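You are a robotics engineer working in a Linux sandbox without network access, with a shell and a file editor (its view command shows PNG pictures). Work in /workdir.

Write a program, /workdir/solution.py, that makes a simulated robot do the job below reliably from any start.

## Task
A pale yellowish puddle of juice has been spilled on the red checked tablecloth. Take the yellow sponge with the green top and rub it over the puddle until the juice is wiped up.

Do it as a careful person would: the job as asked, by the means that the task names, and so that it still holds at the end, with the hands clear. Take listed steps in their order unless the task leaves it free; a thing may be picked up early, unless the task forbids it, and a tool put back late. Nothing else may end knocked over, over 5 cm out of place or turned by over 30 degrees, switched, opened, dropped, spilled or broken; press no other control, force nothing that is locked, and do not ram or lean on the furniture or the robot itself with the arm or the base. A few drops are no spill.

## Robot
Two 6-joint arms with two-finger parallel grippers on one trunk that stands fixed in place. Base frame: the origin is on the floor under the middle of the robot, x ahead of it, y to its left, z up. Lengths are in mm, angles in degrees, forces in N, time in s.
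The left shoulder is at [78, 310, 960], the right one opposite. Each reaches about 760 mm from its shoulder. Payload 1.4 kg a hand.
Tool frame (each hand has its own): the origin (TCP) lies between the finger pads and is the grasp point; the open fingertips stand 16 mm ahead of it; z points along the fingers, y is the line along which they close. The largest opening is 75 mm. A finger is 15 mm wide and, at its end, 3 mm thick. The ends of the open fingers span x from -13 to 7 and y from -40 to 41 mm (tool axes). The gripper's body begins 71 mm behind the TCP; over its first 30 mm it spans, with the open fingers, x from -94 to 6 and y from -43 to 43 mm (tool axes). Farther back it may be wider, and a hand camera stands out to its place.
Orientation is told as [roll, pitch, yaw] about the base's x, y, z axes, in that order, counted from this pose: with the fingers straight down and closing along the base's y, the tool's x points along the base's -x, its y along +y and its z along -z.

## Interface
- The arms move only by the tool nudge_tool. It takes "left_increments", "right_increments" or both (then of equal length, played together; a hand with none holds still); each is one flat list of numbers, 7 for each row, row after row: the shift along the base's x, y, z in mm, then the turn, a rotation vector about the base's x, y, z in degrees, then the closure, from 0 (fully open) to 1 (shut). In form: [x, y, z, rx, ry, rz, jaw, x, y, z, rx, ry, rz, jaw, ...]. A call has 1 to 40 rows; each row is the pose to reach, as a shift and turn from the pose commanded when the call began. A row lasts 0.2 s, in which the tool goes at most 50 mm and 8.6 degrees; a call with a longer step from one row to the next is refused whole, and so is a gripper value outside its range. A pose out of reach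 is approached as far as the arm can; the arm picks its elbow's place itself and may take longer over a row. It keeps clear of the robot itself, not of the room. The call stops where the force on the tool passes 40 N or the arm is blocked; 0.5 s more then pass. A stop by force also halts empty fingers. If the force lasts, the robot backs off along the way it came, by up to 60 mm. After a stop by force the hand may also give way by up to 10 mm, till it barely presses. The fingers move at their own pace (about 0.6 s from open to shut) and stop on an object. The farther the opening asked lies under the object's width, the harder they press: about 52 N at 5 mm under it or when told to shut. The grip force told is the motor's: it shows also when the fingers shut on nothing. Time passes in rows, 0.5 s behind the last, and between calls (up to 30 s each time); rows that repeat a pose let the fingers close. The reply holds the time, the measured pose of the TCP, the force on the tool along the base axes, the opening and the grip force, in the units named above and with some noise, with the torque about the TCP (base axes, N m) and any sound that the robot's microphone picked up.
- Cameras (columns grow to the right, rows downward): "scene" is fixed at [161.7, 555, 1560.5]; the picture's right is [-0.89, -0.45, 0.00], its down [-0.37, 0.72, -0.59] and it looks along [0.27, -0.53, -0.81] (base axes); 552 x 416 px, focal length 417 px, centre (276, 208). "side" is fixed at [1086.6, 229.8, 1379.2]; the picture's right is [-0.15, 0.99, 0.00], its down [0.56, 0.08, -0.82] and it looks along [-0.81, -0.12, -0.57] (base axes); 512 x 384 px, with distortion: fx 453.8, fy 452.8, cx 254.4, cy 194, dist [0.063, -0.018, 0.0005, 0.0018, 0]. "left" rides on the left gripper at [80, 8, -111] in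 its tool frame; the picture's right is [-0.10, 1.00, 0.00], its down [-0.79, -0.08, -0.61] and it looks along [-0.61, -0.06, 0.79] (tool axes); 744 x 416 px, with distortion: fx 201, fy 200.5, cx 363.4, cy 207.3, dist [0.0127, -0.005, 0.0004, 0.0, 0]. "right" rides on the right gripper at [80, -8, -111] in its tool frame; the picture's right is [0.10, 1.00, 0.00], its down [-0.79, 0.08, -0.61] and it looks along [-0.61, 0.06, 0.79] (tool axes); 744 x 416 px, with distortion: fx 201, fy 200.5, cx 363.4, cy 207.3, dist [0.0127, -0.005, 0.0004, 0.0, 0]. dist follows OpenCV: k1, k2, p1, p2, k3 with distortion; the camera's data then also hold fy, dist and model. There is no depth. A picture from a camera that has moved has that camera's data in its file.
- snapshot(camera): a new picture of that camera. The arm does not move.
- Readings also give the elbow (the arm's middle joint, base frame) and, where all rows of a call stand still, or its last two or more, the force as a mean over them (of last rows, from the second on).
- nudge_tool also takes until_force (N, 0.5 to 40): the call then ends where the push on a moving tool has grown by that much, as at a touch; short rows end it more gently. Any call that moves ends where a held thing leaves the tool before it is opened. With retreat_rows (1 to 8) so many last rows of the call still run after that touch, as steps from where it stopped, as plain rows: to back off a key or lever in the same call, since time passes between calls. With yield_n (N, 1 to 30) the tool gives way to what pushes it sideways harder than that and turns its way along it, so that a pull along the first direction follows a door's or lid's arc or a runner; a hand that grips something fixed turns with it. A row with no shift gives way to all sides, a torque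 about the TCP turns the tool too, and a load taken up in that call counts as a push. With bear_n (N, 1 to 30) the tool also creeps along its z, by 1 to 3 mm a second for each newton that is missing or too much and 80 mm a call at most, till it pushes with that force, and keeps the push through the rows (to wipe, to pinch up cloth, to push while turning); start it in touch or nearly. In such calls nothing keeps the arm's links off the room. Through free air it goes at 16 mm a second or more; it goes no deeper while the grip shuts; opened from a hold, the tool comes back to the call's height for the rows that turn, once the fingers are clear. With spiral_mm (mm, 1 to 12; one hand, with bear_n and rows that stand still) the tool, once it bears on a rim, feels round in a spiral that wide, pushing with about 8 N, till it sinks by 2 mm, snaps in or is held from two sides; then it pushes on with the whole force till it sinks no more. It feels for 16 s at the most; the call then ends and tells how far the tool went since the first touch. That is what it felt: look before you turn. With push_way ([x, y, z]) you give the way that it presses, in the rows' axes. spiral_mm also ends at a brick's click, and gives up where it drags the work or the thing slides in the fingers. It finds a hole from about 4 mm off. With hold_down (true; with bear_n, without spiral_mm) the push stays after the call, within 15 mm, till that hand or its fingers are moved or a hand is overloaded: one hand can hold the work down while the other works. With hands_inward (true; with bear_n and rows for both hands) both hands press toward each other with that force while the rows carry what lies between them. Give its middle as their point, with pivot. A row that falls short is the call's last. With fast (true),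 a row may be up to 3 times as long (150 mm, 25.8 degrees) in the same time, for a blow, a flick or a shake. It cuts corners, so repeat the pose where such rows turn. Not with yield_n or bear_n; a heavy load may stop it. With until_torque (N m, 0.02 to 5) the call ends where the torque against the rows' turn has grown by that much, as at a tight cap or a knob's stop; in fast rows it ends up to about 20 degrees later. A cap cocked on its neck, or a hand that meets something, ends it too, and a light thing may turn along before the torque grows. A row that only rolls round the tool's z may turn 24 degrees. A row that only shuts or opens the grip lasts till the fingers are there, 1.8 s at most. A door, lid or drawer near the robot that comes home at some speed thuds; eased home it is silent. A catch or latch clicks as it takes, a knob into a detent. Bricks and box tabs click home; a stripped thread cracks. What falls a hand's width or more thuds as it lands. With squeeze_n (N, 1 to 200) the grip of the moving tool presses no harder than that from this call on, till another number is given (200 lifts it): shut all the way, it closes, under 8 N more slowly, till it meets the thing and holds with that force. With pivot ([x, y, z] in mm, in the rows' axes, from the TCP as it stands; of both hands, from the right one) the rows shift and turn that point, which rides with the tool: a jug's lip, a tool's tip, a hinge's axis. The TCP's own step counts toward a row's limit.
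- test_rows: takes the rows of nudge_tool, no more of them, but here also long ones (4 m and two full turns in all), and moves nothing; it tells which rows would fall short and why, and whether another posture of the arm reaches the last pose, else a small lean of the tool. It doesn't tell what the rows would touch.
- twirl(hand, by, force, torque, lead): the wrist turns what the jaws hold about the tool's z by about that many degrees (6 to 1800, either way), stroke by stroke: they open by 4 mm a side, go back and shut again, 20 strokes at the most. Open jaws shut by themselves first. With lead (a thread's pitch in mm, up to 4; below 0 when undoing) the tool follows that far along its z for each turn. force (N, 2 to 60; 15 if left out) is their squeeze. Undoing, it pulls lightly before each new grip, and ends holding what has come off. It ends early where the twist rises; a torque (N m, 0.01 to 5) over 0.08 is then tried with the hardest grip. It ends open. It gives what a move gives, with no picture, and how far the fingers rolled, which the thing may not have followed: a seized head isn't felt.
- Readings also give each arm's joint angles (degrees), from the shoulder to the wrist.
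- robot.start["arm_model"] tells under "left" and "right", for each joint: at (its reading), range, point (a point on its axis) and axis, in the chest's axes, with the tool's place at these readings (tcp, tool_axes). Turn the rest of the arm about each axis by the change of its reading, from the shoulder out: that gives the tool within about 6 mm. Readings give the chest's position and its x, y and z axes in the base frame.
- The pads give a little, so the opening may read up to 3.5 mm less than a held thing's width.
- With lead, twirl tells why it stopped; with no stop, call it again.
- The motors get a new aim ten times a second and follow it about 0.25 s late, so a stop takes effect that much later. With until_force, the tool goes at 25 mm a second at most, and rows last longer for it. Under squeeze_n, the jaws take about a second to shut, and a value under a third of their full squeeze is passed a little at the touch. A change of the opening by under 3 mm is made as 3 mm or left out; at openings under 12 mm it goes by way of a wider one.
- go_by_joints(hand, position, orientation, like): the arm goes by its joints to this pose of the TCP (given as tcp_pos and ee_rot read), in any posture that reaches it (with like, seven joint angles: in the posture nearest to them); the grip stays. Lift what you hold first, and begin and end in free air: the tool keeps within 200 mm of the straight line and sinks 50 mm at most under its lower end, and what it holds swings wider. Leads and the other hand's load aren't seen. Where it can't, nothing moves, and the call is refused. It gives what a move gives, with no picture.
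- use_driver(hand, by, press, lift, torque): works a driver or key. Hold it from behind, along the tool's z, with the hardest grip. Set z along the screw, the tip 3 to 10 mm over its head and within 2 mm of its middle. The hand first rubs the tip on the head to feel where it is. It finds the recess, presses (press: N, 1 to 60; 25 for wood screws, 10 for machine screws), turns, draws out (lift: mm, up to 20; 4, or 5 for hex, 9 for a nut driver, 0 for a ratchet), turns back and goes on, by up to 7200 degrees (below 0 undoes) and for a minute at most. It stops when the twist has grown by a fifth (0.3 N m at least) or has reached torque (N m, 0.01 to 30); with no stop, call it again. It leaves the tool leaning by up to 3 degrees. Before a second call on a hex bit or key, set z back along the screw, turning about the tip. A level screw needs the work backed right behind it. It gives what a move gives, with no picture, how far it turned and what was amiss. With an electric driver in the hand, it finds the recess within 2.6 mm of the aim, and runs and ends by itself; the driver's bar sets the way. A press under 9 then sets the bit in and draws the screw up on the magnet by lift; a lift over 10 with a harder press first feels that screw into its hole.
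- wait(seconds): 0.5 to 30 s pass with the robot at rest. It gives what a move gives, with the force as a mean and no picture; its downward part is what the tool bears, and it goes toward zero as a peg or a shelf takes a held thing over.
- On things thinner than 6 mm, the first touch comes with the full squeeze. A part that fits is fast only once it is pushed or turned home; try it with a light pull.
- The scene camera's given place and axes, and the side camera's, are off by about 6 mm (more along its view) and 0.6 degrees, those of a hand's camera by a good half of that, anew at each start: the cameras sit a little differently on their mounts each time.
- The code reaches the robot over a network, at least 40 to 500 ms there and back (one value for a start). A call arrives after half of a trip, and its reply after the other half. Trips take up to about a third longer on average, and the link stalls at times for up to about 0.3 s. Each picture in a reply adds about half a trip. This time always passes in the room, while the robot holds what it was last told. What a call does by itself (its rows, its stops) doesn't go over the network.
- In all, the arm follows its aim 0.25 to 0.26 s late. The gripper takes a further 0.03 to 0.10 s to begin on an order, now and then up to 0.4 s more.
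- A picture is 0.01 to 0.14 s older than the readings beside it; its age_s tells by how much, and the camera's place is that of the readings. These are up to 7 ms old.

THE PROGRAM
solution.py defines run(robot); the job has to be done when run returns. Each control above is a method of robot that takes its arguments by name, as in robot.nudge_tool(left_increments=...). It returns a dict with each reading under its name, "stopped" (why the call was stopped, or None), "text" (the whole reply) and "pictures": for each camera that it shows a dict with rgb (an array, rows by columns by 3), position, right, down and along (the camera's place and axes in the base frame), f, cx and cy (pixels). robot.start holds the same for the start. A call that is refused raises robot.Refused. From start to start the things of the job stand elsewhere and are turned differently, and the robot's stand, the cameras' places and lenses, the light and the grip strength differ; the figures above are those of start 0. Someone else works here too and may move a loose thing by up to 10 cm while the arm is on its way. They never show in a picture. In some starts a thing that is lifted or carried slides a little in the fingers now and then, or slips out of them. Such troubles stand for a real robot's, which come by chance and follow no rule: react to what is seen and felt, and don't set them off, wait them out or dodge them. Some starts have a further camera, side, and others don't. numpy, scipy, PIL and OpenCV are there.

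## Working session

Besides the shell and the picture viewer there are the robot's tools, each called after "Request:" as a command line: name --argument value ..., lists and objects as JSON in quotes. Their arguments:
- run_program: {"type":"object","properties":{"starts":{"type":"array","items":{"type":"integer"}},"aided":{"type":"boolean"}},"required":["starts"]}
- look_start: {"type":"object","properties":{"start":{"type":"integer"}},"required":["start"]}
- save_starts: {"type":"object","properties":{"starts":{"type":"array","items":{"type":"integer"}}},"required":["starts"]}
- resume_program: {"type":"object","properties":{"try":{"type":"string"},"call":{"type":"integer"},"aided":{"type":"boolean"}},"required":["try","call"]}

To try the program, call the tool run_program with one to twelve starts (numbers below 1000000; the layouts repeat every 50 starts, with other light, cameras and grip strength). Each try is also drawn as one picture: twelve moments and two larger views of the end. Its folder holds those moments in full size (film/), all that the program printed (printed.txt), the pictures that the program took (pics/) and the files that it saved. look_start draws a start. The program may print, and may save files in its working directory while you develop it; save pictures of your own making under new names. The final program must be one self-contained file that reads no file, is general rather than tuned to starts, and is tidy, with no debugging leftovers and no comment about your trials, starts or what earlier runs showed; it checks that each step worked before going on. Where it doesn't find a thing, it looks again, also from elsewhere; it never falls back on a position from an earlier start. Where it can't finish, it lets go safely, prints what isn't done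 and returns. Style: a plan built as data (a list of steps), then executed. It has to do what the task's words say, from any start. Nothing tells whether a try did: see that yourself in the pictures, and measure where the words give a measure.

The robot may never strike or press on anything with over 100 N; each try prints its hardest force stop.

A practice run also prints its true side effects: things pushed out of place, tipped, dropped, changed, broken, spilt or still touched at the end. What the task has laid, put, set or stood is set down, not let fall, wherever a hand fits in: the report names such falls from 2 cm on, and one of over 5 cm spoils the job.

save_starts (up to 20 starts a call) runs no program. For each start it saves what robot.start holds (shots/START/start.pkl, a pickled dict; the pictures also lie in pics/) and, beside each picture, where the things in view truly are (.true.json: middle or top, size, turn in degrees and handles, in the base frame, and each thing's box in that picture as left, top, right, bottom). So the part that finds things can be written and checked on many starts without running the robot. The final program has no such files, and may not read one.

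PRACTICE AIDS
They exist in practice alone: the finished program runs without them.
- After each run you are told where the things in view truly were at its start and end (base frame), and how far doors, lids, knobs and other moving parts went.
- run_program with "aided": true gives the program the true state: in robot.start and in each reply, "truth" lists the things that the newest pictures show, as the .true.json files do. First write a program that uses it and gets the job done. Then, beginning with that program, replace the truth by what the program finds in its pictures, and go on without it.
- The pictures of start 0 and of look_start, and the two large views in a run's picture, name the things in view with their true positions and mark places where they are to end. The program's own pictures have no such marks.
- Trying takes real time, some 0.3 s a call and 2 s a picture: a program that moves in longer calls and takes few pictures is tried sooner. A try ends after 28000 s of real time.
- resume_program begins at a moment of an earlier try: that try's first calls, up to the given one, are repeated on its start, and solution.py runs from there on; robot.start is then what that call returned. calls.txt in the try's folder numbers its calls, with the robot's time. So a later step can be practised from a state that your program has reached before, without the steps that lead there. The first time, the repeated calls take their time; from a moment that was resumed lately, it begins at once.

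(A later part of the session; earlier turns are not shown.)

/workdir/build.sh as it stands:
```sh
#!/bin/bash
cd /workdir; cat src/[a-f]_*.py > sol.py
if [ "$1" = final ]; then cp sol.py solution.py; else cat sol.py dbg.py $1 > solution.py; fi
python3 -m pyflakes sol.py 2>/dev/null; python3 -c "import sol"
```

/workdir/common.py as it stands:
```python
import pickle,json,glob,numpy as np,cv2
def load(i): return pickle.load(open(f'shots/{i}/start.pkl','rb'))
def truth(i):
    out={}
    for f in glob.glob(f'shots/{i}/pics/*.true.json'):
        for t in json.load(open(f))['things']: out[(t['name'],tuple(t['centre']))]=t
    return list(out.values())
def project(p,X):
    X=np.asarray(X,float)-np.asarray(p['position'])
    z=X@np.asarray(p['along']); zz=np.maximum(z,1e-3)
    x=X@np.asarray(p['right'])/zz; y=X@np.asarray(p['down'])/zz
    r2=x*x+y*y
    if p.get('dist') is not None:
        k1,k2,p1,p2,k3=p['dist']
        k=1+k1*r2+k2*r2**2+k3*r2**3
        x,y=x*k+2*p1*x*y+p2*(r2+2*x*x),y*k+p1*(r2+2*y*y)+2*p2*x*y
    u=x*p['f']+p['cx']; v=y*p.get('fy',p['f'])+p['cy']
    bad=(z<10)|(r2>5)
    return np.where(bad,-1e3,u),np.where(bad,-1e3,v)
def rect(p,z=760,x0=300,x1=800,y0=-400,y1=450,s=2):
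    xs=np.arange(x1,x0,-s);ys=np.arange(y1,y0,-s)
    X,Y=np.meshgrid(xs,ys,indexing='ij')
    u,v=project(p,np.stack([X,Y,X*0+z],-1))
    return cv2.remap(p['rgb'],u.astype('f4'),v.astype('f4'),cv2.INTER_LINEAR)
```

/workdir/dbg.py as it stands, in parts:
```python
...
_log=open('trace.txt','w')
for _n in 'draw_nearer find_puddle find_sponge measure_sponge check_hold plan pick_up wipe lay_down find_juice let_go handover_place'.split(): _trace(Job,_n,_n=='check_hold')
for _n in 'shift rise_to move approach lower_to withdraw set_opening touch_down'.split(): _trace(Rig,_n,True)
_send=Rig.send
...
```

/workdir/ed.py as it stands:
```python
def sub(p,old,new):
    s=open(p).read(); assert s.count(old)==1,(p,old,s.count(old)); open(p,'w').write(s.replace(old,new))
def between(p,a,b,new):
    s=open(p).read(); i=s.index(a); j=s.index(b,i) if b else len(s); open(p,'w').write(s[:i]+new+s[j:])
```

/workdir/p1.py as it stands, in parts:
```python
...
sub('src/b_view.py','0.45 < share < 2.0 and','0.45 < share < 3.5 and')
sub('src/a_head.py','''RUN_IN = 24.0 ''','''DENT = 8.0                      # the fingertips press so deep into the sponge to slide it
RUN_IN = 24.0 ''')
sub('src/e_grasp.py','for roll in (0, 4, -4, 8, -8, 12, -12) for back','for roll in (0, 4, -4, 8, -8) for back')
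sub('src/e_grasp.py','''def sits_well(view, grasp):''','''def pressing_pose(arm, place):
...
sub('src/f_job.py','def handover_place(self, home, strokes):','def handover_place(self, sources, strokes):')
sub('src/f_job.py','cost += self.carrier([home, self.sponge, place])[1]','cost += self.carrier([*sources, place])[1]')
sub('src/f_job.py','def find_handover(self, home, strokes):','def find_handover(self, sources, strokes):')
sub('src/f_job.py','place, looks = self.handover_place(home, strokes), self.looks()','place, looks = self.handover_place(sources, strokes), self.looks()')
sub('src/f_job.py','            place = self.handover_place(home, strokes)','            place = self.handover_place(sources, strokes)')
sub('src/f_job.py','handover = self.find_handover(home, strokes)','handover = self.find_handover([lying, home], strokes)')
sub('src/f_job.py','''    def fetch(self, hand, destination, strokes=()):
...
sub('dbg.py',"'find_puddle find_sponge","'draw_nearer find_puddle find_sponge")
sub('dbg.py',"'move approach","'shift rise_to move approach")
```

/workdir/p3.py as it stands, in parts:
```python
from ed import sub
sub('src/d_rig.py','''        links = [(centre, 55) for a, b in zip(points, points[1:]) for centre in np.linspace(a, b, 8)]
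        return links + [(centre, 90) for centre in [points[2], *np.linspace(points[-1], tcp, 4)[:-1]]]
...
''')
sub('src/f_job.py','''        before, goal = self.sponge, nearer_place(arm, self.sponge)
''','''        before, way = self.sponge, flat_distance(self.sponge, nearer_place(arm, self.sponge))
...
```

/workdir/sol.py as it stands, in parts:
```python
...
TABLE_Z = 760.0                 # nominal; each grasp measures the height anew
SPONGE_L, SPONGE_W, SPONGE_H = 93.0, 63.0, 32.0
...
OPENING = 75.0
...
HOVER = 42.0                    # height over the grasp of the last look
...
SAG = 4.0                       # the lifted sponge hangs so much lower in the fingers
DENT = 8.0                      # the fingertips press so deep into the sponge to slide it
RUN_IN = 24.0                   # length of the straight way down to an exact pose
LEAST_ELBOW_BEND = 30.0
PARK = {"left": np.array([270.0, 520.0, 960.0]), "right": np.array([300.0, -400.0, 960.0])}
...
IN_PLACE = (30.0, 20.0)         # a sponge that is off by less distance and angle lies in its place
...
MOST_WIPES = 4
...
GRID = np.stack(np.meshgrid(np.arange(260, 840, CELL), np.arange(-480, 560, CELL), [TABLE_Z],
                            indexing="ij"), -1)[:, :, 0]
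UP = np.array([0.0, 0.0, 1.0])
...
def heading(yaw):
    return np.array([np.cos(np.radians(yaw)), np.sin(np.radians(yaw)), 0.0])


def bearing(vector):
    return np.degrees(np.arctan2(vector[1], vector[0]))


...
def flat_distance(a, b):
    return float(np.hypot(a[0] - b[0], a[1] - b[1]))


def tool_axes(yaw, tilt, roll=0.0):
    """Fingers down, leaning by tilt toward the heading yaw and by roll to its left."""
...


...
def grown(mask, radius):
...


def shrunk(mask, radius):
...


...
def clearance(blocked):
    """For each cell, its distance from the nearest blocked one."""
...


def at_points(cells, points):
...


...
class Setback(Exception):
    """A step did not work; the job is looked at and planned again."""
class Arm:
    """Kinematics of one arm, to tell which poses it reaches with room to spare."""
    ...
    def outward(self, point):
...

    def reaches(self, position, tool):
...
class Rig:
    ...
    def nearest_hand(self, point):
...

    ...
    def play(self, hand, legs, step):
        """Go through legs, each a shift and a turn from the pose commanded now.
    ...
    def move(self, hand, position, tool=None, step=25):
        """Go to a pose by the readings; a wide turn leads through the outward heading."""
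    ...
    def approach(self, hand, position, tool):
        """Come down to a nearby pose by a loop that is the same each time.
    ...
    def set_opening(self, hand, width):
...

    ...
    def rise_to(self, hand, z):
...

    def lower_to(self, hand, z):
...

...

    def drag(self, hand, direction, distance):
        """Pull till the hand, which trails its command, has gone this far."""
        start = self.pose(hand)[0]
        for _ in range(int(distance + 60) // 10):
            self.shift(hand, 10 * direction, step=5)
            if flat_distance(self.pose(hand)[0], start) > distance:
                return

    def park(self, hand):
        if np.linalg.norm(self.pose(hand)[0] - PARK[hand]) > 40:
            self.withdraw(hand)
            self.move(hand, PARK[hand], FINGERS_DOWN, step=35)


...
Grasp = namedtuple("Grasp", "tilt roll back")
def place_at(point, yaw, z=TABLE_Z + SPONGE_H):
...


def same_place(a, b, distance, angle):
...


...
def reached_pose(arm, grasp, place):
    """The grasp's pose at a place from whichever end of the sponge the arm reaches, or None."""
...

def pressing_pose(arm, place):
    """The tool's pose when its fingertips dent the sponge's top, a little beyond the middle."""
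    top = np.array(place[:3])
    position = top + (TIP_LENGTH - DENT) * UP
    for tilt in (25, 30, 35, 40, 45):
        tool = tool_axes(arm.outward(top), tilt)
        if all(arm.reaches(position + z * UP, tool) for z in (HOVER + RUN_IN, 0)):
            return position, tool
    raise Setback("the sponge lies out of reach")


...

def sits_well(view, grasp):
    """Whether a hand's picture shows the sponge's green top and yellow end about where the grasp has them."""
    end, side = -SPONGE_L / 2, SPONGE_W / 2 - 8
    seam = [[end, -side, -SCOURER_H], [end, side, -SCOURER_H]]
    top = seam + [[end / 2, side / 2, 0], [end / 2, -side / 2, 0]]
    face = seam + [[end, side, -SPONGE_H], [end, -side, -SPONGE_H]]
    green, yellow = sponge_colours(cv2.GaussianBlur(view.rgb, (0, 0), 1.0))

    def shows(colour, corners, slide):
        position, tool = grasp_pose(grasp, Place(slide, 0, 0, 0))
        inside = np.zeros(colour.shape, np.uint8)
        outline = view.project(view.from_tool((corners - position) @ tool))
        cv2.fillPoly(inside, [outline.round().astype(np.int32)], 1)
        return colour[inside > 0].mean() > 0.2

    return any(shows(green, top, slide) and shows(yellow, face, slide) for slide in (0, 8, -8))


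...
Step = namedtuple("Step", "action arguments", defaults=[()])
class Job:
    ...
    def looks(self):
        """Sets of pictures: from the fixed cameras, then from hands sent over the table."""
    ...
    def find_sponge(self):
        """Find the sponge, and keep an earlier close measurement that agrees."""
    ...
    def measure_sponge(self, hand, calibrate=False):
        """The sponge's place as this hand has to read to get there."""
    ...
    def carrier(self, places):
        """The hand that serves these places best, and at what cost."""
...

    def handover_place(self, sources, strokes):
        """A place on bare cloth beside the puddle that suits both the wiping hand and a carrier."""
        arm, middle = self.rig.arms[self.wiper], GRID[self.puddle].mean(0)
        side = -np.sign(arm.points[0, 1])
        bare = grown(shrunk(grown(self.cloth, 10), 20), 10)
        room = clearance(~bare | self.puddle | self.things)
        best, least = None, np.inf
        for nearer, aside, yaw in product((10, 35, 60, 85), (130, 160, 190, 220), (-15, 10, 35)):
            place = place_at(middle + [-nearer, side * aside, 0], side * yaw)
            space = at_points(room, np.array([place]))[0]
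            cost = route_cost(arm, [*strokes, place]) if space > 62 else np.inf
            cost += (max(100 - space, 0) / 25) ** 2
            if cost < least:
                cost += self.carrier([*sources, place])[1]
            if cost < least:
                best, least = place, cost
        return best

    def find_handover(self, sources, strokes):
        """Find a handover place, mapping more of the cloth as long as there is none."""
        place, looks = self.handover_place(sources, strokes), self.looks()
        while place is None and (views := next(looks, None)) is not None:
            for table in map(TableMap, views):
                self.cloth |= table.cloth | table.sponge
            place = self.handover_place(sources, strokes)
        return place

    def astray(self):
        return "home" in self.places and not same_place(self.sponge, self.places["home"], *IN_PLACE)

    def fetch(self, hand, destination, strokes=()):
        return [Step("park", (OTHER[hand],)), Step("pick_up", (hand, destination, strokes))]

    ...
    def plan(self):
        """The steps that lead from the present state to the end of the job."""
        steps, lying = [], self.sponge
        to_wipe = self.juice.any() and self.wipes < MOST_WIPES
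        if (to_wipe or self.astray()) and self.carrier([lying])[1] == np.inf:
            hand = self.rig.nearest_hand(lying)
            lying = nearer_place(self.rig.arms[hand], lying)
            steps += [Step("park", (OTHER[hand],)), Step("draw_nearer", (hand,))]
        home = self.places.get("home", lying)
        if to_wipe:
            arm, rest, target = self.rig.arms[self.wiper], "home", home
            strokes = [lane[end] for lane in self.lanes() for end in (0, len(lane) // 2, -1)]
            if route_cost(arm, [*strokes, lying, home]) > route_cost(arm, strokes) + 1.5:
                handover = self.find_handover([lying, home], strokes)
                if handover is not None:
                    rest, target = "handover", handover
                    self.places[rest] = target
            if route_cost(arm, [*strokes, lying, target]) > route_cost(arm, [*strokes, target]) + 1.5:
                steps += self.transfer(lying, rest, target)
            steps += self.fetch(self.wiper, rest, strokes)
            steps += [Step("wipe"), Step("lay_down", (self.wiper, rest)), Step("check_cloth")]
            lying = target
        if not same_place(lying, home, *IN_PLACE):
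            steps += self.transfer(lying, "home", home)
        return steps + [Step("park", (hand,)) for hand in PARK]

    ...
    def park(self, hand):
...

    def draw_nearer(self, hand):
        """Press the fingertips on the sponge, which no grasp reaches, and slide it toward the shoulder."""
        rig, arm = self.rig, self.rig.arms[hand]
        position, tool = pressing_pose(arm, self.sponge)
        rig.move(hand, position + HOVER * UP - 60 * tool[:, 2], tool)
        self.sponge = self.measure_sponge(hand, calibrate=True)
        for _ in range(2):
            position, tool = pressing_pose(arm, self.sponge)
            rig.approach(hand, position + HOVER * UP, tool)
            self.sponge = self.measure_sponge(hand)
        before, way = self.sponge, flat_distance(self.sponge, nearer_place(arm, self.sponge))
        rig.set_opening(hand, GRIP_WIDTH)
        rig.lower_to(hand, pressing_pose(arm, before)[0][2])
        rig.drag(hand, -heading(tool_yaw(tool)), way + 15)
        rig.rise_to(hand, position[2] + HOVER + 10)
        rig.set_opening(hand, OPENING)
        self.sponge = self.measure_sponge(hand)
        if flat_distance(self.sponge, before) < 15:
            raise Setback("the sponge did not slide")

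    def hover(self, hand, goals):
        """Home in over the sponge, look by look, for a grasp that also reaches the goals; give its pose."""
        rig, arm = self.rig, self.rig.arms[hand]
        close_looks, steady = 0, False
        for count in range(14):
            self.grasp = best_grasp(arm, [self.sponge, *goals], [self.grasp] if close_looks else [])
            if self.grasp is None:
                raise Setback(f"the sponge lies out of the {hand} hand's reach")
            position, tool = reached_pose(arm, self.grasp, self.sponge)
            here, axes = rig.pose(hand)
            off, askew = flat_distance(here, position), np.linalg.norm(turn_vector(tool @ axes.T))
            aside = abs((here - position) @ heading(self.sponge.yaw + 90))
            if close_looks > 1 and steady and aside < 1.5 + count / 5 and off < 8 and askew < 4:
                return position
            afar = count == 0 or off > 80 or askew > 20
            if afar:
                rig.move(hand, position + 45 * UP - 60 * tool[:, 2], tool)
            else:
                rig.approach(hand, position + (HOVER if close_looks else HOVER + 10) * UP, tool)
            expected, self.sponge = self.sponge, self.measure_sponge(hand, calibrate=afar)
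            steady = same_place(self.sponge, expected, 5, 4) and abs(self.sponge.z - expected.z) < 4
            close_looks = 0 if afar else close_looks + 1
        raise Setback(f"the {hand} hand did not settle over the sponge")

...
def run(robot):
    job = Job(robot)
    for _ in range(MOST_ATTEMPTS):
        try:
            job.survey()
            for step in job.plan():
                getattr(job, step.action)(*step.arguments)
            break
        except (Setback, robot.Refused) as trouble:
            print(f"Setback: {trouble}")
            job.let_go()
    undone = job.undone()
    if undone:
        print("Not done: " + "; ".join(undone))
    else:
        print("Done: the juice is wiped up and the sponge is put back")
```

```bash
cd /workdir && sed -i "s/^print({k:np.round.*/print(st['arm_model']['left'])/" t30.py && python3 t30.py
```

```text
{'at': [-28.61, 24.42, 0.0, 82.05, 73.03, 90.53, -28.47], 'range': [[-148.0, 173.0], [-88.0, 118.0], [0.0, 0.0], [2.0, 175.0], [-88.0, 88.0], [2.0, 178.0], [-118.0, 118.0]], 'point': [[60.0, 300.0, -40.9], [77.6, 309.6, 0.0], [77.6, 309.6, 0.0], [173.4, 361.8, 240.4], [394.6, 482.5, 228.5], [429.8, 501.7, 154.8], [395.2, 483.2, 119.2]], 'axis': [[0.0, 0.0, -1.0], [-0.4789, 0.8779, 0.0], [0.0, 0.0, 0.0], [-0.4789, 0.8779, 0.0], [-0.4789, 0.8779, 0.0], [0.8778, 0.4789, 0.0087], [-0.0032, -0.0123, 0.9999]], 'slides': [False, False, False, False, False, False, False], 'tcp': [351.7, 484.8, -11.9], 'tool_axes': [[-1.0, -0.0025, -0.0032], [-0.0026, 0.9999, 0.0123], [0.0032, 0.0123, -0.9999]]}
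30 hover [511, 529, 546, 563, 581, 598] grasp only [525, 542, 559, 577, 594, 611]
20 hover [511, 532, 551, 569, 586, 602] grasp only [530, 548, 564, 581, 598, 615]
12 hover [511, 532, 552, 569, 587, 604] grasp only [531, 548, 566, 582, 600, 617]
[ 59.96  299.988 918.9  ] 556.9000500484804
[{'name': 'sponge', 'centre': [524.0, 10.0, 776.0], 'corners': [[574.0, 29.0, 763.0], [526.0, 64.0, 763.0], [474.0, -9.0, 777.0], [522.0, -44.0, 763.0]], 'top_z': 792.0, 'box': [150, 258, 209, 313]}]
```

```bash
cd /workdir && cat > t31.py <<'EOF'
from t2 import *
import sol,json,glob,multiprocessing as mp
P=[]
for i in range(30):
    T=[t for f in glob.glob(f'shots/{i}/pics/*.true.json') for t in (lambda j: j if isinstance(j,list) else j.get('things',j))(json.load(open(f)))]
    c=[t for t in T if t['name']=='sponge']
    if c: P.append((i,*c[0]['centre'][:2]))
print(sorted([(int(x),int(y),i) for i,x,y in P],reverse=True))
print([np.round(Arm(load(i),'left').points[0]).tolist() for i in range(0,30,4)])
st=load(0); A=[Arm(st,h) for h in PARK]
def need(p):
    for roll in(0,4,8,12,16,20):
        for a in A:
            for tilt in(0,20,35):
                for back in(0,16):
                    for s in(1,-1):
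                        if reached_pose(a,Grasp(tilt,s*roll,back),p): return roll
    return 99
def cell(xy): return max(need(place_at(xy,yaw)) for yaw in range(0,180,20))
xs=(560,580,600,620); ys=range(300,-61,-60)
R=mp.Pool(2).map(cell,[(x,y) for x in xs for y in ys])
print(list(ys)); 
for x,r in zip(xs,np.reshape(R,(len(xs),-1))): print(x,r)
EOF
time python3 t31.py
```

```text
[(642, 13, 7), (635, 302, 25), (629, 237, 24), (619, 44, 5), (608, 171, 23), (608, -22, 27), (589, 217, 20), (565, 98, 4), (565, 71, 14), (554, 194, 29), (547, 277, 12), (544, 246, 9), (532, 196, 17), (531, 77, 11), (529, 271, 10), (524, 10, 0), (515, 243, 28), (502, 71, 8), (501, 273, 18), (483, 146, 13), (471, 23, 16), (461, 384, 21), (457, 66, 19), (453, 57, 6), (448, 139, 3), (447, 61, 15), (445, 164, 22), (436, 122, 26), (435, 190, 2), (409, 221, 1)]
[[60.0, 300.0, 919.0], [60.0, 300.0, 919.0], [60.0, 300.0, 919.0], [60.0, 300.0, 919.0], [60.0, 300.0, 919.0], [60.0, 300.0, 919.0], [60.0, 300.0, 919.0], [60.0, 300.0, 919.0]]
[300, 240, 180, 120, 60, 0, -60]
560 [0 0 4 4 8 0 4]
580 [ 0  4  8  8 12  4 12]
600 [ 4  8 12 12 16 12 16]
620 [12 12 16 16 99 16 99]
real	0m8.748s
user	0m13.336s
sys	0m0.105s
```

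```bash
cd /workdir && cat > p4.py <<'EOF'
from ed import sub
import re
def cut(path,a,b,new):
    s=open(path).read(); i=s.index(a); j=s.index(b,i); open(path,'w').write(s[:i]+new+s[j:])
sub('src/a_head.py','''DENT = 8.0                      # the fingertips press so deep into the sponge to slide it
''','')
sub('src/a_head.py','''LEAST_ELBOW_BEND''','''PUSH = 85.0                     # length of the push that turns a sponge which no grasp reaches
PUSH_WIDTH = 14.0               # opening of the fingers in that push
LEAST_ELBOW_BEND''')
cut('src/d_rig.py','    def drag(self','    def park(self','')
cut('src/e_grasp.py','def pressing_pose','def sits_well','''def reaching_tool(arm, points):
    """The most upright outward attitude in which the tool gets down to all these points."""
    for tilt in range(20, 50, 5):
        tool = tool_axes(arm.outward(points[0]), tilt)
        if all(arm.reaches(point + z * UP, tool) for point in points for z in (HOVER + RUN_IN, 0)):
            return tool
    raise Setback("the sponge lies out of reach")


def push_line(place, room):
    """Start and direction of a push on the far corner of one of the sponge's ends.

    It swings the other end toward the robot. The farther end is pushed, if there is room for that.
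    """
    top, lines = np.array(place[:3]), []
    for axis in (heading(place.yaw), -heading(place.yaw)):
        if axis[0] < 0.5:
            way = heading(bearing([min(axis[0], 0), axis[1]]))
            far = np.cross(UP, axis) * -np.sign(axis[1])
            space = at_points(room, np.array([top + PUSH * way - 35 * far]))[0]
            start = top - SPONGE_L / 2 * axis + 19 * far - 28 * way + 2 * UP
            lines.append((min(space, 65) - 60 * axis[0], start, way))
    return max(lines, key=lambda line: line[0])[1:]


''')
cut('src/f_job.py','    def draw_nearer','    def hover','''    def turn_sponge(self, hand):
        """Push a sponge that no grasp reaches so that it swings round and nearer."""
        rig, arm = self.rig, self.rig.arms[hand]
        for afar in (60, 0):
            top = np.array(self.sponge[:3])
            tool = reaching_tool(arm, [top])
            rig.move(hand, top + (HOVER + 10) * UP - afar * tool[:, 2], tool)
            self.sponge = before = self.measure_sponge(hand, calibrate=afar > 0)
        start, way = push_line(before, self.room())
        tool = reaching_tool(arm, [start, start + (PUSH + 20) * way])
        rig.set_opening(hand, PUSH_WIDTH)
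        rig.move(hand, start + (HOVER + RUN_IN) * UP, tool)
        for _ in range(2):
            rig.approach(hand, start + HOVER * UP, tool)
        rig.lower_to(hand, start[2])
        rig.play(hand, [[*(length * way), 0, 0, 0] for length in (PUSH + 20, PUSH - 5)], step=6)
        rig.rise_to(hand, TABLE_Z + 90)
        rig.set_opening(hand, OPENING)
        rig.park(hand)
        self.find_sponge()
        if self.sponge == before:
            raise Setback("the push did not move the sponge")

''')
sub('src/f_job.py','''    def handover_place(self, sources, strokes):''','''    def room(self):
        """For each cell, how far the bare, dry cloth reaches all round it."""
        bare = grown(shrunk(grown(self.cloth, 10), 20), 10)
        return clearance(~bare | self.puddle | self.things)

    def handover_place(self, home, strokes):''')
sub('src/f_job.py','''        side = -np.sign(arm.points[0, 1])
        bare = grown(shrunk(grown(self.cloth, 10), 20), 10)
        room = clearance(~bare | self.puddle | self.things)
''','''        side, room = -np.sign(arm.points[0, 1]), self.room()
''')
sub('src/f_job.py','cost += self.carrier([*sources, place])[1]','cost += self.carrier([home, self.sponge, place])[1]')
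sub('src/f_job.py','def find_handover(self, sources, strokes):','def find_handover(self, home, strokes):')
sub('src/f_job.py','place, looks = self.handover_place(sources, strokes), self.looks()','place, looks = self.handover_place(home, strokes), self.looks()')
sub('src/f_job.py','            place = self.handover_place(sources, strokes)','            place = self.handover_place(home, strokes)')
sub('src/f_job.py','handover = self.find_handover([lying, home], strokes)','handover = self.find_handover(home, strokes)')
cut('src/f_job.py','''        """The steps that lead from the present''','''            arm, rest, target =''','''        """The steps that lead from the present state to the end of the job, or else bring the sponge in reach."""
        steps, lying = [], self.sponge
        if self.work_left() and self.carrier([lying])[1] == np.inf:
            return [Step("turn_sponge", (self.rig.nearest_hand(lying),))]
        home = self.places.get("home", lying)
        if self.must_wipe():
''')
sub('src/f_job.py','''        if not same_place(lying, home, *IN_PLACE):
            steps +=''','''        if not same_place(lying, home, *IN_PLACE):
            steps +=''')
sub('src/f_job.py','''    def astray(self):''','''    def must_wipe(self):
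        return self.juice.any() and self.wipes < MOST_WIPES

    def astray(self):''')
sub('src/f_job.py','''    def fetch(self''','''    def work_left(self):
        return self.must_wipe() or self.astray()

    def fetch(self''')
sub('src/f_job.py','''                getattr(job, step.action)(*step.arguments)
            break
''','''                getattr(job, step.action)(*step.arguments)
            if not job.work_left():
                break
''')
sub('src/f_job.py','"""The steps that lead from the present state to the end of the job, or else bring the sponge in reach."""','"""The steps from the present state to the end of the job; only one if the sponge is out of reach."""')
sub('dbg.py',"'draw_nearer find_puddle","'turn_sponge find_puddle")
sub('dbg.py',"'shift rise_to move approach","'move approach")
EOF
python3 p4.py; ./build.sh; awk 'length>112' sol.py; python3 - <<'EOF'
import sys; sys.path.insert(0,'/workdir')
from sol import *
room=np.full(GRID.shape[:2],100.)
for yaw in(80,-80,100,90,10): print(yaw,[x.round(2) for x in push_line(place_at((604,181),yaw),room)])
EOF
```

```text
80 [array([635.65, 251.07, 794.  ]), array([-0.17, -0.98,  0.  ])]
-80 [array([635.65, 110.93, 794.  ]), array([-0.17,  0.98,  0.  ])]
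100 [array([635.65, 110.93, 794.  ]), array([-0.17,  0.98,  0.  ])]
90 [array([623. , 106.5, 794. ]), array([0., 1., 0.])]
10 [array([680.67, 175.23, 794.  ]), array([-0.98, -0.17,  0.  ])]
```

Request:
run_program --starts '[33,83]'

```text
start 33: the program ran to its end; ended at 296 s after 153 calls; force stops 0; side effects: none; picture: runs/033_start33/film.png
truly, at the start (base frame, mm): sponge middle [604.0, 181.0, 776.0]; chilli middle [708.0, -85.0, 763.0], turned -89.0 degrees; candle middle [690.0, 415.0, 782.0], turned -90.0 degrees; chilli middle [709.0, -51.0, 764.0], turned -90.0 degrees; turmeric root middle [709.0, -184.0, 768.0], turned -90.0 degrees; turmeric root middle [698.0, -231.0, 768.0], turned -90.0 degrees
truly, at the end (base frame, mm): sponge middle [573.0, 106.0, 776.0]; white lid middle [705.0, -335.0, 875.0], turned -90.0 degrees; empty jar middle [705.0, -335.0, 819.0], turned -90.0 degrees
Done: the juice is wiped up and the sponge is put back

start 83: the program ran to its end; ended at 183 s after 106 calls; force stops 0; side effects: none; picture: runs/033_start83/film.png
truly, at the start (base frame, mm): sponge middle [604.0, 181.0, 776.0]; ginger slice middle [699.0, 269.0, 768.0], turned -20.0 degrees; turmeric slice middle [702.0, 170.0, 768.0], turned 120.0 degrees; turmeric slice middle [697.0, 136.0, 767.0], turned 50.0 degrees; ginger slice middle [704.0, 297.0, 773.0], turned -170.0 degrees; ginger slice middle [702.0, 298.0, 768.0], turned -90.0 degrees
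truly, at the end (base frame, mm): sponge middle [540.0, 40.0, 776.0]; white lid middle [705.0, -335.0, 875.0], turned -90.0 degrees; empty jar middle [705.0, -335.0, 819.0], turned -90.0 degrees
Done: the juice is wiped up and the sponge is put back
```

```bash
cd /workdir && for s in 33 83; do awk '/plan ->/{p=1} p{print} /turn_sponge left/{exit}' runs/033_start$s/trace.txt | cut -c1-150; grep -E "plan|find_juice" runs/033_start$s/trace.txt | cut -c1-200; done
```

```text
[14.8] plan -> turn_sponge(left)  
[22.6] move left [591.7, 192.5, 898.4] .. ->  @[591.6, 192.2, 901.4] [-0.1, -25.7, -11.6] F[-14.6, 2.9, -3.1] g75.0/0.0 
[22.6] measure_sponge left -> P(603,178,796.9,80)  
[25.5] move left [603.5, 178.4, 848.9] .. ->  @[602.4, 179.4, 851.1] [-0.2, -24.8, -12.1] F[-3.2, 0.8, 0.7] g75.0/0.1 
[25.5] measure_sponge left -> P(603,177,797.8,80)  
[27.9] set_opening left 14.0 ->  @[604.7, 178.5, 851.2] [0.0, -25.2, -12.2] F[1.9, -0.6, 1.6] g14.2/0.1 
[29.7] move left [635.0, 246.8, 865.8] .. ->  @[633.3, 243.1, 861.2] [0.4, -29.6, -5.7] F[10.7, 0.1, 1.4] g14.2/0.0 
   stroke [636.6, 248.6, 846.6] [-0.3, -30.2, -5.1] [-13.4, 1.5, 0.2] 14.2 0.0
[32.4] approach left [635.0, 246.8, 841.8] .. ->  @[636.6, 248.6, 846.6] [-0.3, -30.2, -5.1] F[-13.4, 1.5, 0.2] g14.2/0.0 
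   stroke [636.4, 247.2, 847.4] [0.1, -30.5, -5.4] [0.5, 0.4, 2.1] 14.2 0.1
[35.1] approach left [635.0, 246.8, 841.8] .. ->  @[636.4, 247.2, 847.4] [0.1, -30.5, -5.4] F[0.5, 0.4, 2.1] g14.2/0.1 
[39.1] lower_to left 799.8 ->  @[636.8, 246.7, 801.4] [0.1, -30.4, -5.4] F[-1.5, 0.2, 2.6] g14.2/0.1 
   stroke [619.9, 165.8, 794.2] [0.4, -29.7, -5.1] [-6.2, 0.9, 1.0] 14.2 0.0
[49.5] set_opening left 75.0 ->  @[618.4, 167.9, 854.2] [0.6, -29.0, -5.4] F[-2.1, 0.3, -1.2] g75.0/0.1 
[49.5] withdraw left ->  @[618.4, 167.9, 854.2] [0.6, -29.0, -5.4] F[-2.1, 0.3, -1.2] g75.0/0.1 
[53.5] move left [270.0, 520.0, 960.0] .. ->  @[273.0, 518.5, 969.5] [-0.5, -0.8, 0.4] F[-0.1, -1.3, -1.5] g75.0/0.1 
[53.5] find_sponge -> P(585,108,792.0,59)  
[53.5] turn_sponge left ->   
[14.8] plan -> turn_sponge(left)  
[53.5] plan -> park(right) pick_up(left,handover,()) lay_down(left,handover) park(left) pick_up(right,handover,[P(524,-149,792.0,13)]) wipe() lay_down(right,handover) check_cloth() park(right) pick_up
[244.7] find_juice -> (0, None)  
[14.5] plan -> turn_sponge(left)  
[21.2] move left [584.0, 188.3, 898.4] .. ->  @[590.8, 190.1, 901.3] [-0.3, -26.0, -12.4] F[-12.9, 3.9, -3.3] g75.0/0.0 
[21.2] measure_sponge left -> P(602,179,796.8,80)  
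[23.5] move left [602.3, 179.0, 848.8] .. ->  @[600.3, 179.5, 849.1] [-0.4, -25.0, -12.6] F[-0.7, 0.7, 1.2] g75.0/0.1 
[23.5] measure_sponge left -> P(602,178,797.5,80)  
[25.2] set_opening left 14.0 ->  @[600.2, 179.9, 849.0] [-0.4, -24.9, -12.3] F[-6.6, 1.4, -0.1] g14.2/0.0 
[26.6] move left [634.0, 247.6, 865.5] .. ->  @[632.7, 243.3, 866.4] [0.4, -29.8, -5.6] F[-11.8, 0.5, -0.2] g14.2/0.0 
   stroke [636.2, 252.2, 845.0] [-0.1, -30.3, -5.1] [2.8, 0.7, 1.5] 14.2 0.1
[28.9] approach left [634.0, 247.6, 841.5] .. ->  @[636.2, 252.2, 845.0] [-0.1, -30.3, -5.1] F[2.8, 0.7, 1.5] g14.2/0.1 
   stroke [634.4, 246.8, 841.6] [0.2, -30.0, -5.2] [-7.4, 1.2, 1.0] 14.2 0.1
[31.4] approach left [634.0, 247.6, 841.5] .. ->  @[634.4, 246.8, 841.6] [0.2, -30.0, -5.2] F[-7.4, 1.2, 1.0] g14.2/0.1 
[34.7] lower_to left 799.5 ->  @[635.1, 246.3, 800.3] [0.2, -30.1, -5.2] F[-0.3, 0.6, 1.3] g14.2/0.1 
   stroke [619.5, 165.7, 793.7] [0.3, -29.6, -4.9] [2.7, -2.1, 0.8] 14.2 0.1
[44.0] set_opening left 75.0 ->  @[615.9, 166.5, 854.4] [0.4, -28.4, -5.2] F[-1.5, -0.3, -1.6] g74.9/0.2 
[44.0] withdraw left ->  @[615.9, 166.5, 854.4] [0.4, -28.4, -5.2] F[-1.5, -0.3, -1.6] g74.9/0.2 
[47.6] move left [270.0, 520.0, 960.0] .. ->  @[275.0, 520.4, 967.7] [-0.1, -1.3, 0.3] F[2.0, 1.0, 0.7] g74.9/0.0 
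[47.6] find_sponge -> P(584,107,792.0,68)  
[47.6] turn_sponge left ->   
[14.5] plan -> turn_sponge(left)  
[47.6] plan -> turn_sponge(left)  
[82.3] plan -> park(left) pick_up(right,home,[P(523,-145,792.0,14)]) wipe() lay_down(right,home) check_cloth() park(left) park(right)  
[182.1] find_juice -> (0, None)  
```

```bash
cd /workdir && cat > p5.py <<'EOF'
from ed import sub
sub('src/e_grasp.py','def push_line(place, room):','def push_line(arm, place, room):')
sub('src/e_grasp.py','''    It swings the other end toward the robot. The farther end is pushed, if there is room for that.
''','''    It swings the other end toward the robot. Of the two such pushes, this one
    leaves the sponge nearer to the shoulder and on freer cloth.
''')
sub('src/e_grasp.py','''            space = at_points(room, np.array([top + PUSH * way - 35 * far]))[0]
            start = top - SPONGE_L / 2 * axis + 19 * far - 28 * way + 2 * UP
            lines.append((min(space, 65) - 60 * axis[0], start, way))
    return max(lines, key=lambda line: line[0])[1:]
''','''            start = top - SPONGE_L / 2 * axis + 21 * far - 28 * way + 2 * UP
            goal = top + PUSH * way - 25 * far
            space = at_points(room, np.array([goal]))[0]
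            lines.append((flat_distance(goal, arm.points[0]) - 2 * min(space, 50), start, way))
    return min(lines, key=lambda line: line[0])[1:]
''')
sub('src/f_job.py','push_line(before, self.room())','push_line(arm, before, self.room())')
sub('src/a_head.py','PUSH = 85.0 ','PUSH = 95.0 ')
EOF
python3 p5.py; ./build.sh; awk 'length>112' sol.py
```

```text
(no output)
```

Request:
run_program --starts '[33,83,133,183,233,283]'

```text
start 33: the program ran to its end; ended at 369 s after 185 calls; force stops 0; side effects: none; picture: runs/034_start33/film.png
truly, at the start (base frame, mm): sponge middle [604.0, 181.0, 776.0]; chilli middle [708.0, -85.0, 763.0], turned -89.0 degrees; candle middle [690.0, 415.0, 782.0], turned -90.0 degrees; chilli middle [709.0, -51.0, 764.0], turned -90.0 degrees; turmeric root middle [709.0, -184.0, 768.0], turned -90.0 degrees; turmeric root middle [698.0, -231.0, 768.0], turned -90.0 degrees
truly, at the end (base frame, mm): sponge middle [563.0, 277.0, 776.0]; white lid middle [705.0, -335.0, 875.0], turned -90.0 degrees; empty jar middle [705.0, -335.0, 819.0], turned -90.0 degrees
Done: the juice is wiped up and the sponge is put back

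start 83: the program ran to its end; ended at 276 s after 168 calls; force stops 0; side effects: none; picture: runs/034_start83/film.png
truly, at the start (base frame, mm): sponge middle [604.0, 181.0, 776.0]; ginger slice middle [699.0, 269.0, 768.0], turned -20.0 degrees; turmeric slice middle [702.0, 170.0, 768.0], turned 120.0 degrees; turmeric slice middle [697.0, 136.0, 767.0], turned 50.0 degrees; ginger slice middle [704.0, 297.0, 773.0], turned -170.0 degrees; ginger slice middle [702.0, 298.0, 768.0], turned -90.0 degrees
truly, at the end (base frame, mm): sponge middle [577.0, 201.0, 776.0]; empty jar middle [705.0, -335.0, 819.0], turned -90.0 degrees
Done: the juice is wiped up and the sponge is put back

start 133: the program ran to its end; ended at 319 s after 206 calls; force stops 0; side effects: none; picture: runs/034_start133/film.png
truly, at the start (base frame, mm): sponge middle [604.0, 181.0, 776.0]; ginger slice middle [699.0, 269.0, 768.0], turned -20.0 degrees; ginger slice middle [704.0, 298.0, 773.0], turned -170.0 degrees; ginger slice middle [702.0, 298.0, 768.0], turned -90.0 degrees; turmeric slice middle [702.0, 170.0, 768.0], turned 120.0 degrees; turmeric slice middle [697.0, 136.0, 767.0], turned 50.0 degrees; white saucer middle [715.0, 280.0, 769.0], turned -90.0 degrees; candle middle [690.0, 415.0, 782.0], turned -90.0 degrees; ginger slice middle [727.0, 259.0, 767.0], turned 50.0 degrees; turmeric slice middle [719.0, 153.0, 773.0], turned -170.0 degrees; blue saucer middle [715.0, 145.0, 769.0], turned -90.0 degrees; turmeric slice middle [717.0, 150.0, 768.0], turned -90.0 degrees; ginger slice middle [733.0, 290.0, 768.0], turned 120.0 degrees; turmeric slice middle [726.0, 128.0, 769.0], turned -20.0 degrees; chilli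 middle [708.0, -85.0, 763.0], turned -89.0 degrees; chilli middle [709.0, -51.0, 764.0], turned -90.0 degrees
truly, at the end (base frame, mm): sponge middle [583.0, 267.0, 776.0]; empty jar middle [705.0, -335.0, 819.0], turned -90.0 degrees
Setback: the sponge lies out of the left hand's reach
Setback: the sponge lies out of the left hand's reach
Done: the juice is wiped up and the sponge is put back

start 183: the program ran to its end; ended at 279 s after 174 calls; force stops 0; side effects: none; picture: runs/034_start183/film.png
truly, at the start (base frame, mm): sponge middle [604.0, 181.0, 776.0]; turmeric slice middle [697.0, 136.0, 767.0], turned 50.0 degrees; turmeric slice middle [702.0, 170.0, 768.0], turned 120.0 degrees; ginger slice middle [699.0, 269.0, 768.0], turned -20.0 degrees; ginger slice middle [704.0, 297.0, 773.0], turned -170.0 degrees; ginger slice middle [702.0, 298.0, 768.0], turned -90.0 degrees; turmeric slice middle [719.0, 153.0, 773.0], turned -170.0 degrees; blue saucer middle [715.0, 145.0, 769.0], turned -90.0 degrees; turmeric slice middle [718.0, 150.0, 768.0], turned -90.0 degrees; white saucer middle [715.0, 280.0, 769.0], turned -90.0 degrees; turmeric slice middle [726.0, 128.0, 769.0], turned -20.0 degrees; ginger slice middle [727.0, 259.0, 767.0], turned 50.0 degrees; chilli middle [709.0, 47.0, 764.0], turned -90.0 degrees
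truly, at the end (base frame, mm): sponge middle [572.0, 198.0, 776.0]; empty jar middle [705.0, -335.0, 819.0], turned -90.0 degrees
Setback: the sponge lies out of the left hand's reach
Done: the juice is wiped up and the sponge is put back

start 233: the program ran to its end; ended at 221 s after 145 calls; force stops 0; side effects: none; picture: runs/034_start233/film.png
truly, at the start (base frame, mm): sponge middle [604.0, 181.0, 776.0]; chilli middle [708.0, -85.0, 763.0], turned -89.0 degrees
truly, at the end (base frame, mm): sponge middle [598.0, 272.0, 776.0]; white lid middle [705.0, -335.0, 875.0], turned -90.0 degrees; empty jar middle [705.0, -335.0, 819.0], turned -90.0 degrees
Done: the juice is wiped up and the sponge is put back

start 283: the program ran to its end; ended at 333 s after 169 calls; force stops 0; side effects: none; picture: runs/034_start283/film.png
truly, at the start (base frame, mm): sponge middle [604.0, 181.0, 776.0]; ginger slice middle [699.0, 269.0, 768.0], turned -20.0 degrees; turmeric slice middle [702.0, 170.0, 768.0], turned 120.0 degrees; turmeric slice middle [697.0, 136.0, 767.0], turned 50.0 degrees; ginger slice middle [704.0, 298.0, 773.0], turned -170.0 degrees; ginger slice middle [702.0, 298.0, 768.0], turned -90.0 degrees; chilli middle [708.0, -85.0, 763.0], turned -89.0 degrees; white saucer middle [715.0, 280.0, 769.0], turned -90.0 degrees; turmeric slice middle [719.0, 153.0, 773.0], turned -170.0 degrees; blue saucer middle [715.0, 145.0, 769.0], turned -90.0 degrees; chilli middle [709.0, -51.0, 764.0], turned -90.0 degrees; turmeric slice middle [717.0, 150.0, 768.0], turned -90.0 degrees; chilli middle [709.0, -23.0, 763.0], turned -95.0 degrees; ginger slice middle [727.0, 259.0, 767.0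], turned 50.0 degrees; chilli middle [708.0, 16.0, 763.0], turned -93.0 degrees; turmeric slice middle [726.0, 128.0, 769.0], turned -20.0 degrees
truly, at the end (base frame, mm): sponge middle [581.0, 199.0, 776.0]; white lid middle [705.0, -335.0, 875.0], turned -90.0 degrees; empty jar middle [705.0, -335.0, 819.0], turned -90.0 degrees
Setback: the sponge lies out of the left hand's reach
Done: the juice is wiped up and the sponge is put back
```

```bash
cd /workdir && for d in runs/034_*; do echo $d; grep -E "plan|find_sponge|find_juice|EXC" $d/trace.txt | cut -c1-110; done; python3 t12.py 034
```

```text
runs/034_start133
[14.3] find_sponge -> P(599,188,792.0,83)  
[14.3] plan -> turn_sponge(left)  
[46.4] find_sponge -> P(597,280,792.0,89)  
[46.4] find_sponge -> P(597,280,792.0,89)  
[46.4] plan -> park(right) pick_up(left,handover,()) lay_down(left,handover) park(left) pick_up(right,handover
[57.0] pick_up left handover () -> EXC  (2.6s)
[63.4] find_sponge -> P(606,268,804.0,86)  
[63.4] plan -> turn_sponge(left)  
[94.0] find_sponge -> P(589,363,792.0,-80)  
[94.0] find_sponge -> P(589,363,792.0,-80)  
[94.0] plan -> park(right) pick_up(left,handover,()) lay_down(left,handover) park(left) pick_up(right,handover
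[99.8] pick_up left handover () -> EXC  (1.8s)
[105.6] find_sponge -> P(602,352,804.0,-84)  
[105.6] plan -> turn_sponge(left)  
[135.1] find_sponge -> P(581,279,792.0,88)  
[135.1] find_sponge -> P(581,279,792.0,88)  
[135.1] plan -> park(right) pick_up(left,handover,()) lay_down(left,handover) park(left) pick_up(right,handove
[279.9] find_juice -> (0, None)  
runs/034_start183
[14.8] find_sponge -> P(604,179,792.0,83)  
[14.8] plan -> turn_sponge(left)  
[48.5] find_sponge -> P(600,271,792.0,87)  
[48.5] find_sponge -> P(600,271,792.0,87)  
[48.5] plan -> park(right) pick_up(left,handover,()) lay_down(left,handover) park(left) pick_up(right,handover
[59.7] pick_up left handover () -> EXC  (2.3s)
[65.9] find_sponge -> P(611,269,804.0,82)  
[65.9] plan -> turn_sponge(left)  
[97.9] find_sponge -> P(575,198,792.0,69)  
[97.9] find_sponge -> P(575,198,792.0,69)  
[97.9] plan -> park(right) pick_up(left,handover,()) lay_down(left,handover) park(left) pick_up(right,handover
[238.3] find_juice -> (0, None)  
runs/034_start233
[12.4] find_sponge -> P(600,181,792.0,83)  
[12.4] plan -> turn_sponge(left)  
[44.6] find_sponge -> P(599,276,792.0,85)  
[44.6] find_sponge -> P(599,276,792.0,85)  
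[44.6] plan -> park(right) pick_up(left,handover,()) lay_down(left,handover) park(left) pick_up(right,handover
[182.4] find_juice -> (0, None)  
runs/034_start283
[16.8] find_sponge -> P(604,182,792.0,83)  
[16.8] plan -> turn_sponge(left)  
[54.7] find_sponge -> P(603,278,792.0,85)  
[54.7] find_sponge -> P(603,278,792.0,85)  
[54.7] plan -> park(right) pick_up(left,handover,()) lay_down(left,handover) park(left) pick_up(right,handover
[67.4] pick_up left handover () -> EXC  (2.0s)
[74.0] find_sponge -> P(616,269,804.0,82)  
[74.0] plan -> turn_sponge(left)  
[110.7] find_sponge -> P(582,199,792.0,77)  
[110.7] find_sponge -> P(582,199,792.0,77)  
[110.7] plan -> park(right) pick_up(left,handover,()) lay_down(left,handover) park(left) pick_up(right,handove
[280.8] find_juice -> (0, None)  
runs/034_start33
[16.2] find_sponge -> P(616,187,792.0,84)  
[16.2] plan -> turn_sponge(left)  
[55.9] find_sponge -> P(612,283,792.0,87)  
[55.9] find_sponge -> P(612,283,792.0,87)  
[55.9] plan -> turn_sponge(left)  
[95.0] find_sponge -> P(608,364,792.0,-86)  
[95.0] find_sponge -> P(608,364,792.0,-86)  
[95.0] plan -> turn_sponge(left)  
[134.2] find_sponge -> P(581,286,792.0,50)  
[134.2] find_sponge -> P(581,286,792.0,50)  
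[134.2] plan -> park(right) pick_up(left,handover,()) lay_down(left,handover) park(left) pick_up(right,handove
[316.8] find_juice -> (0, None)  
runs/034_start83
[14.6] find_sponge -> P(609,183,792.0,83)  
[14.6] plan -> turn_sponge(left)  
[47.8] find_sponge -> P(613,285,792.0,84)  
[47.8] find_sponge -> P(613,285,792.0,84)  
[47.8] plan -> turn_sponge(left)  
[81.6] find_sponge -> P(582,206,792.0,69)  
[81.6] find_sponge -> P(582,206,792.0,69)  
[81.6] plan -> park(right) pick_up(left,handover,()) lay_down(left,handover) park(left) pick_up(right,handover
[233.5] find_juice -> (0, None)  (1.7s)
```

View /workdir/m.png

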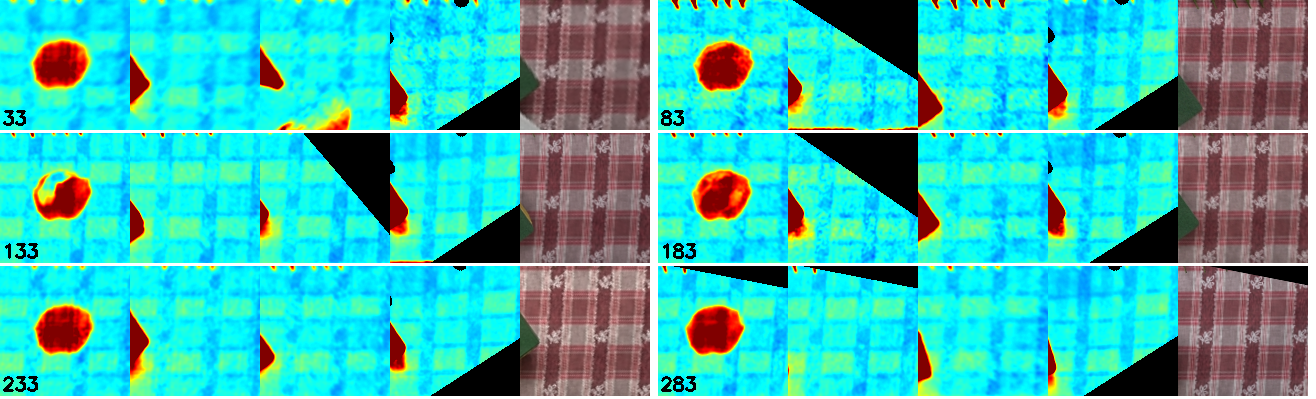

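```bash
cd /workdir && cat > p6.py <<'EOF'
from ed import sub
sub('src/e_grasp.py','''    It swings the other end toward the robot. Of the two such pushes, this one
    leaves the sponge nearer to the shoulder and on freer cloth.
''','''    The push slants toward the robot. Of the two ends, that one is taken which
    leaves the sponge nearer to the shoulder and on freer cloth.
''')
sub('src/e_grasp.py','[min(axis[0], 0), axis[1]]','[min(axis[0], -0.33), axis[1]]')
sub('src/e_grasp.py','goal = top + PUSH * way - 25 * far','goal = top + PUSH * way')
sub('src/a_head.py','PUSH = 95.0                     # length of the push that turns a sponge which no grasp reaches','PUSH = 90.0                     # length of the push that brings a sponge in reach')
sub('src/f_job.py','''    def turn_sponge(self, hand):
        """Push a sponge that no grasp reaches so that it swings round and nearer."""''','''    def push_nearer(self, hand):
        """Push the sponge, which lies too far off and too crosswise for any grasp, toward the robot."""''')
sub('src/f_job.py','Step("turn_sponge"','Step("push_nearer"')
sub('dbg.py',"'turn_sponge ","'push_nearer ")
EOF
python3 p6.py; ./build.sh; awk 'length>112' sol.py
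```

```text
(no output)
```

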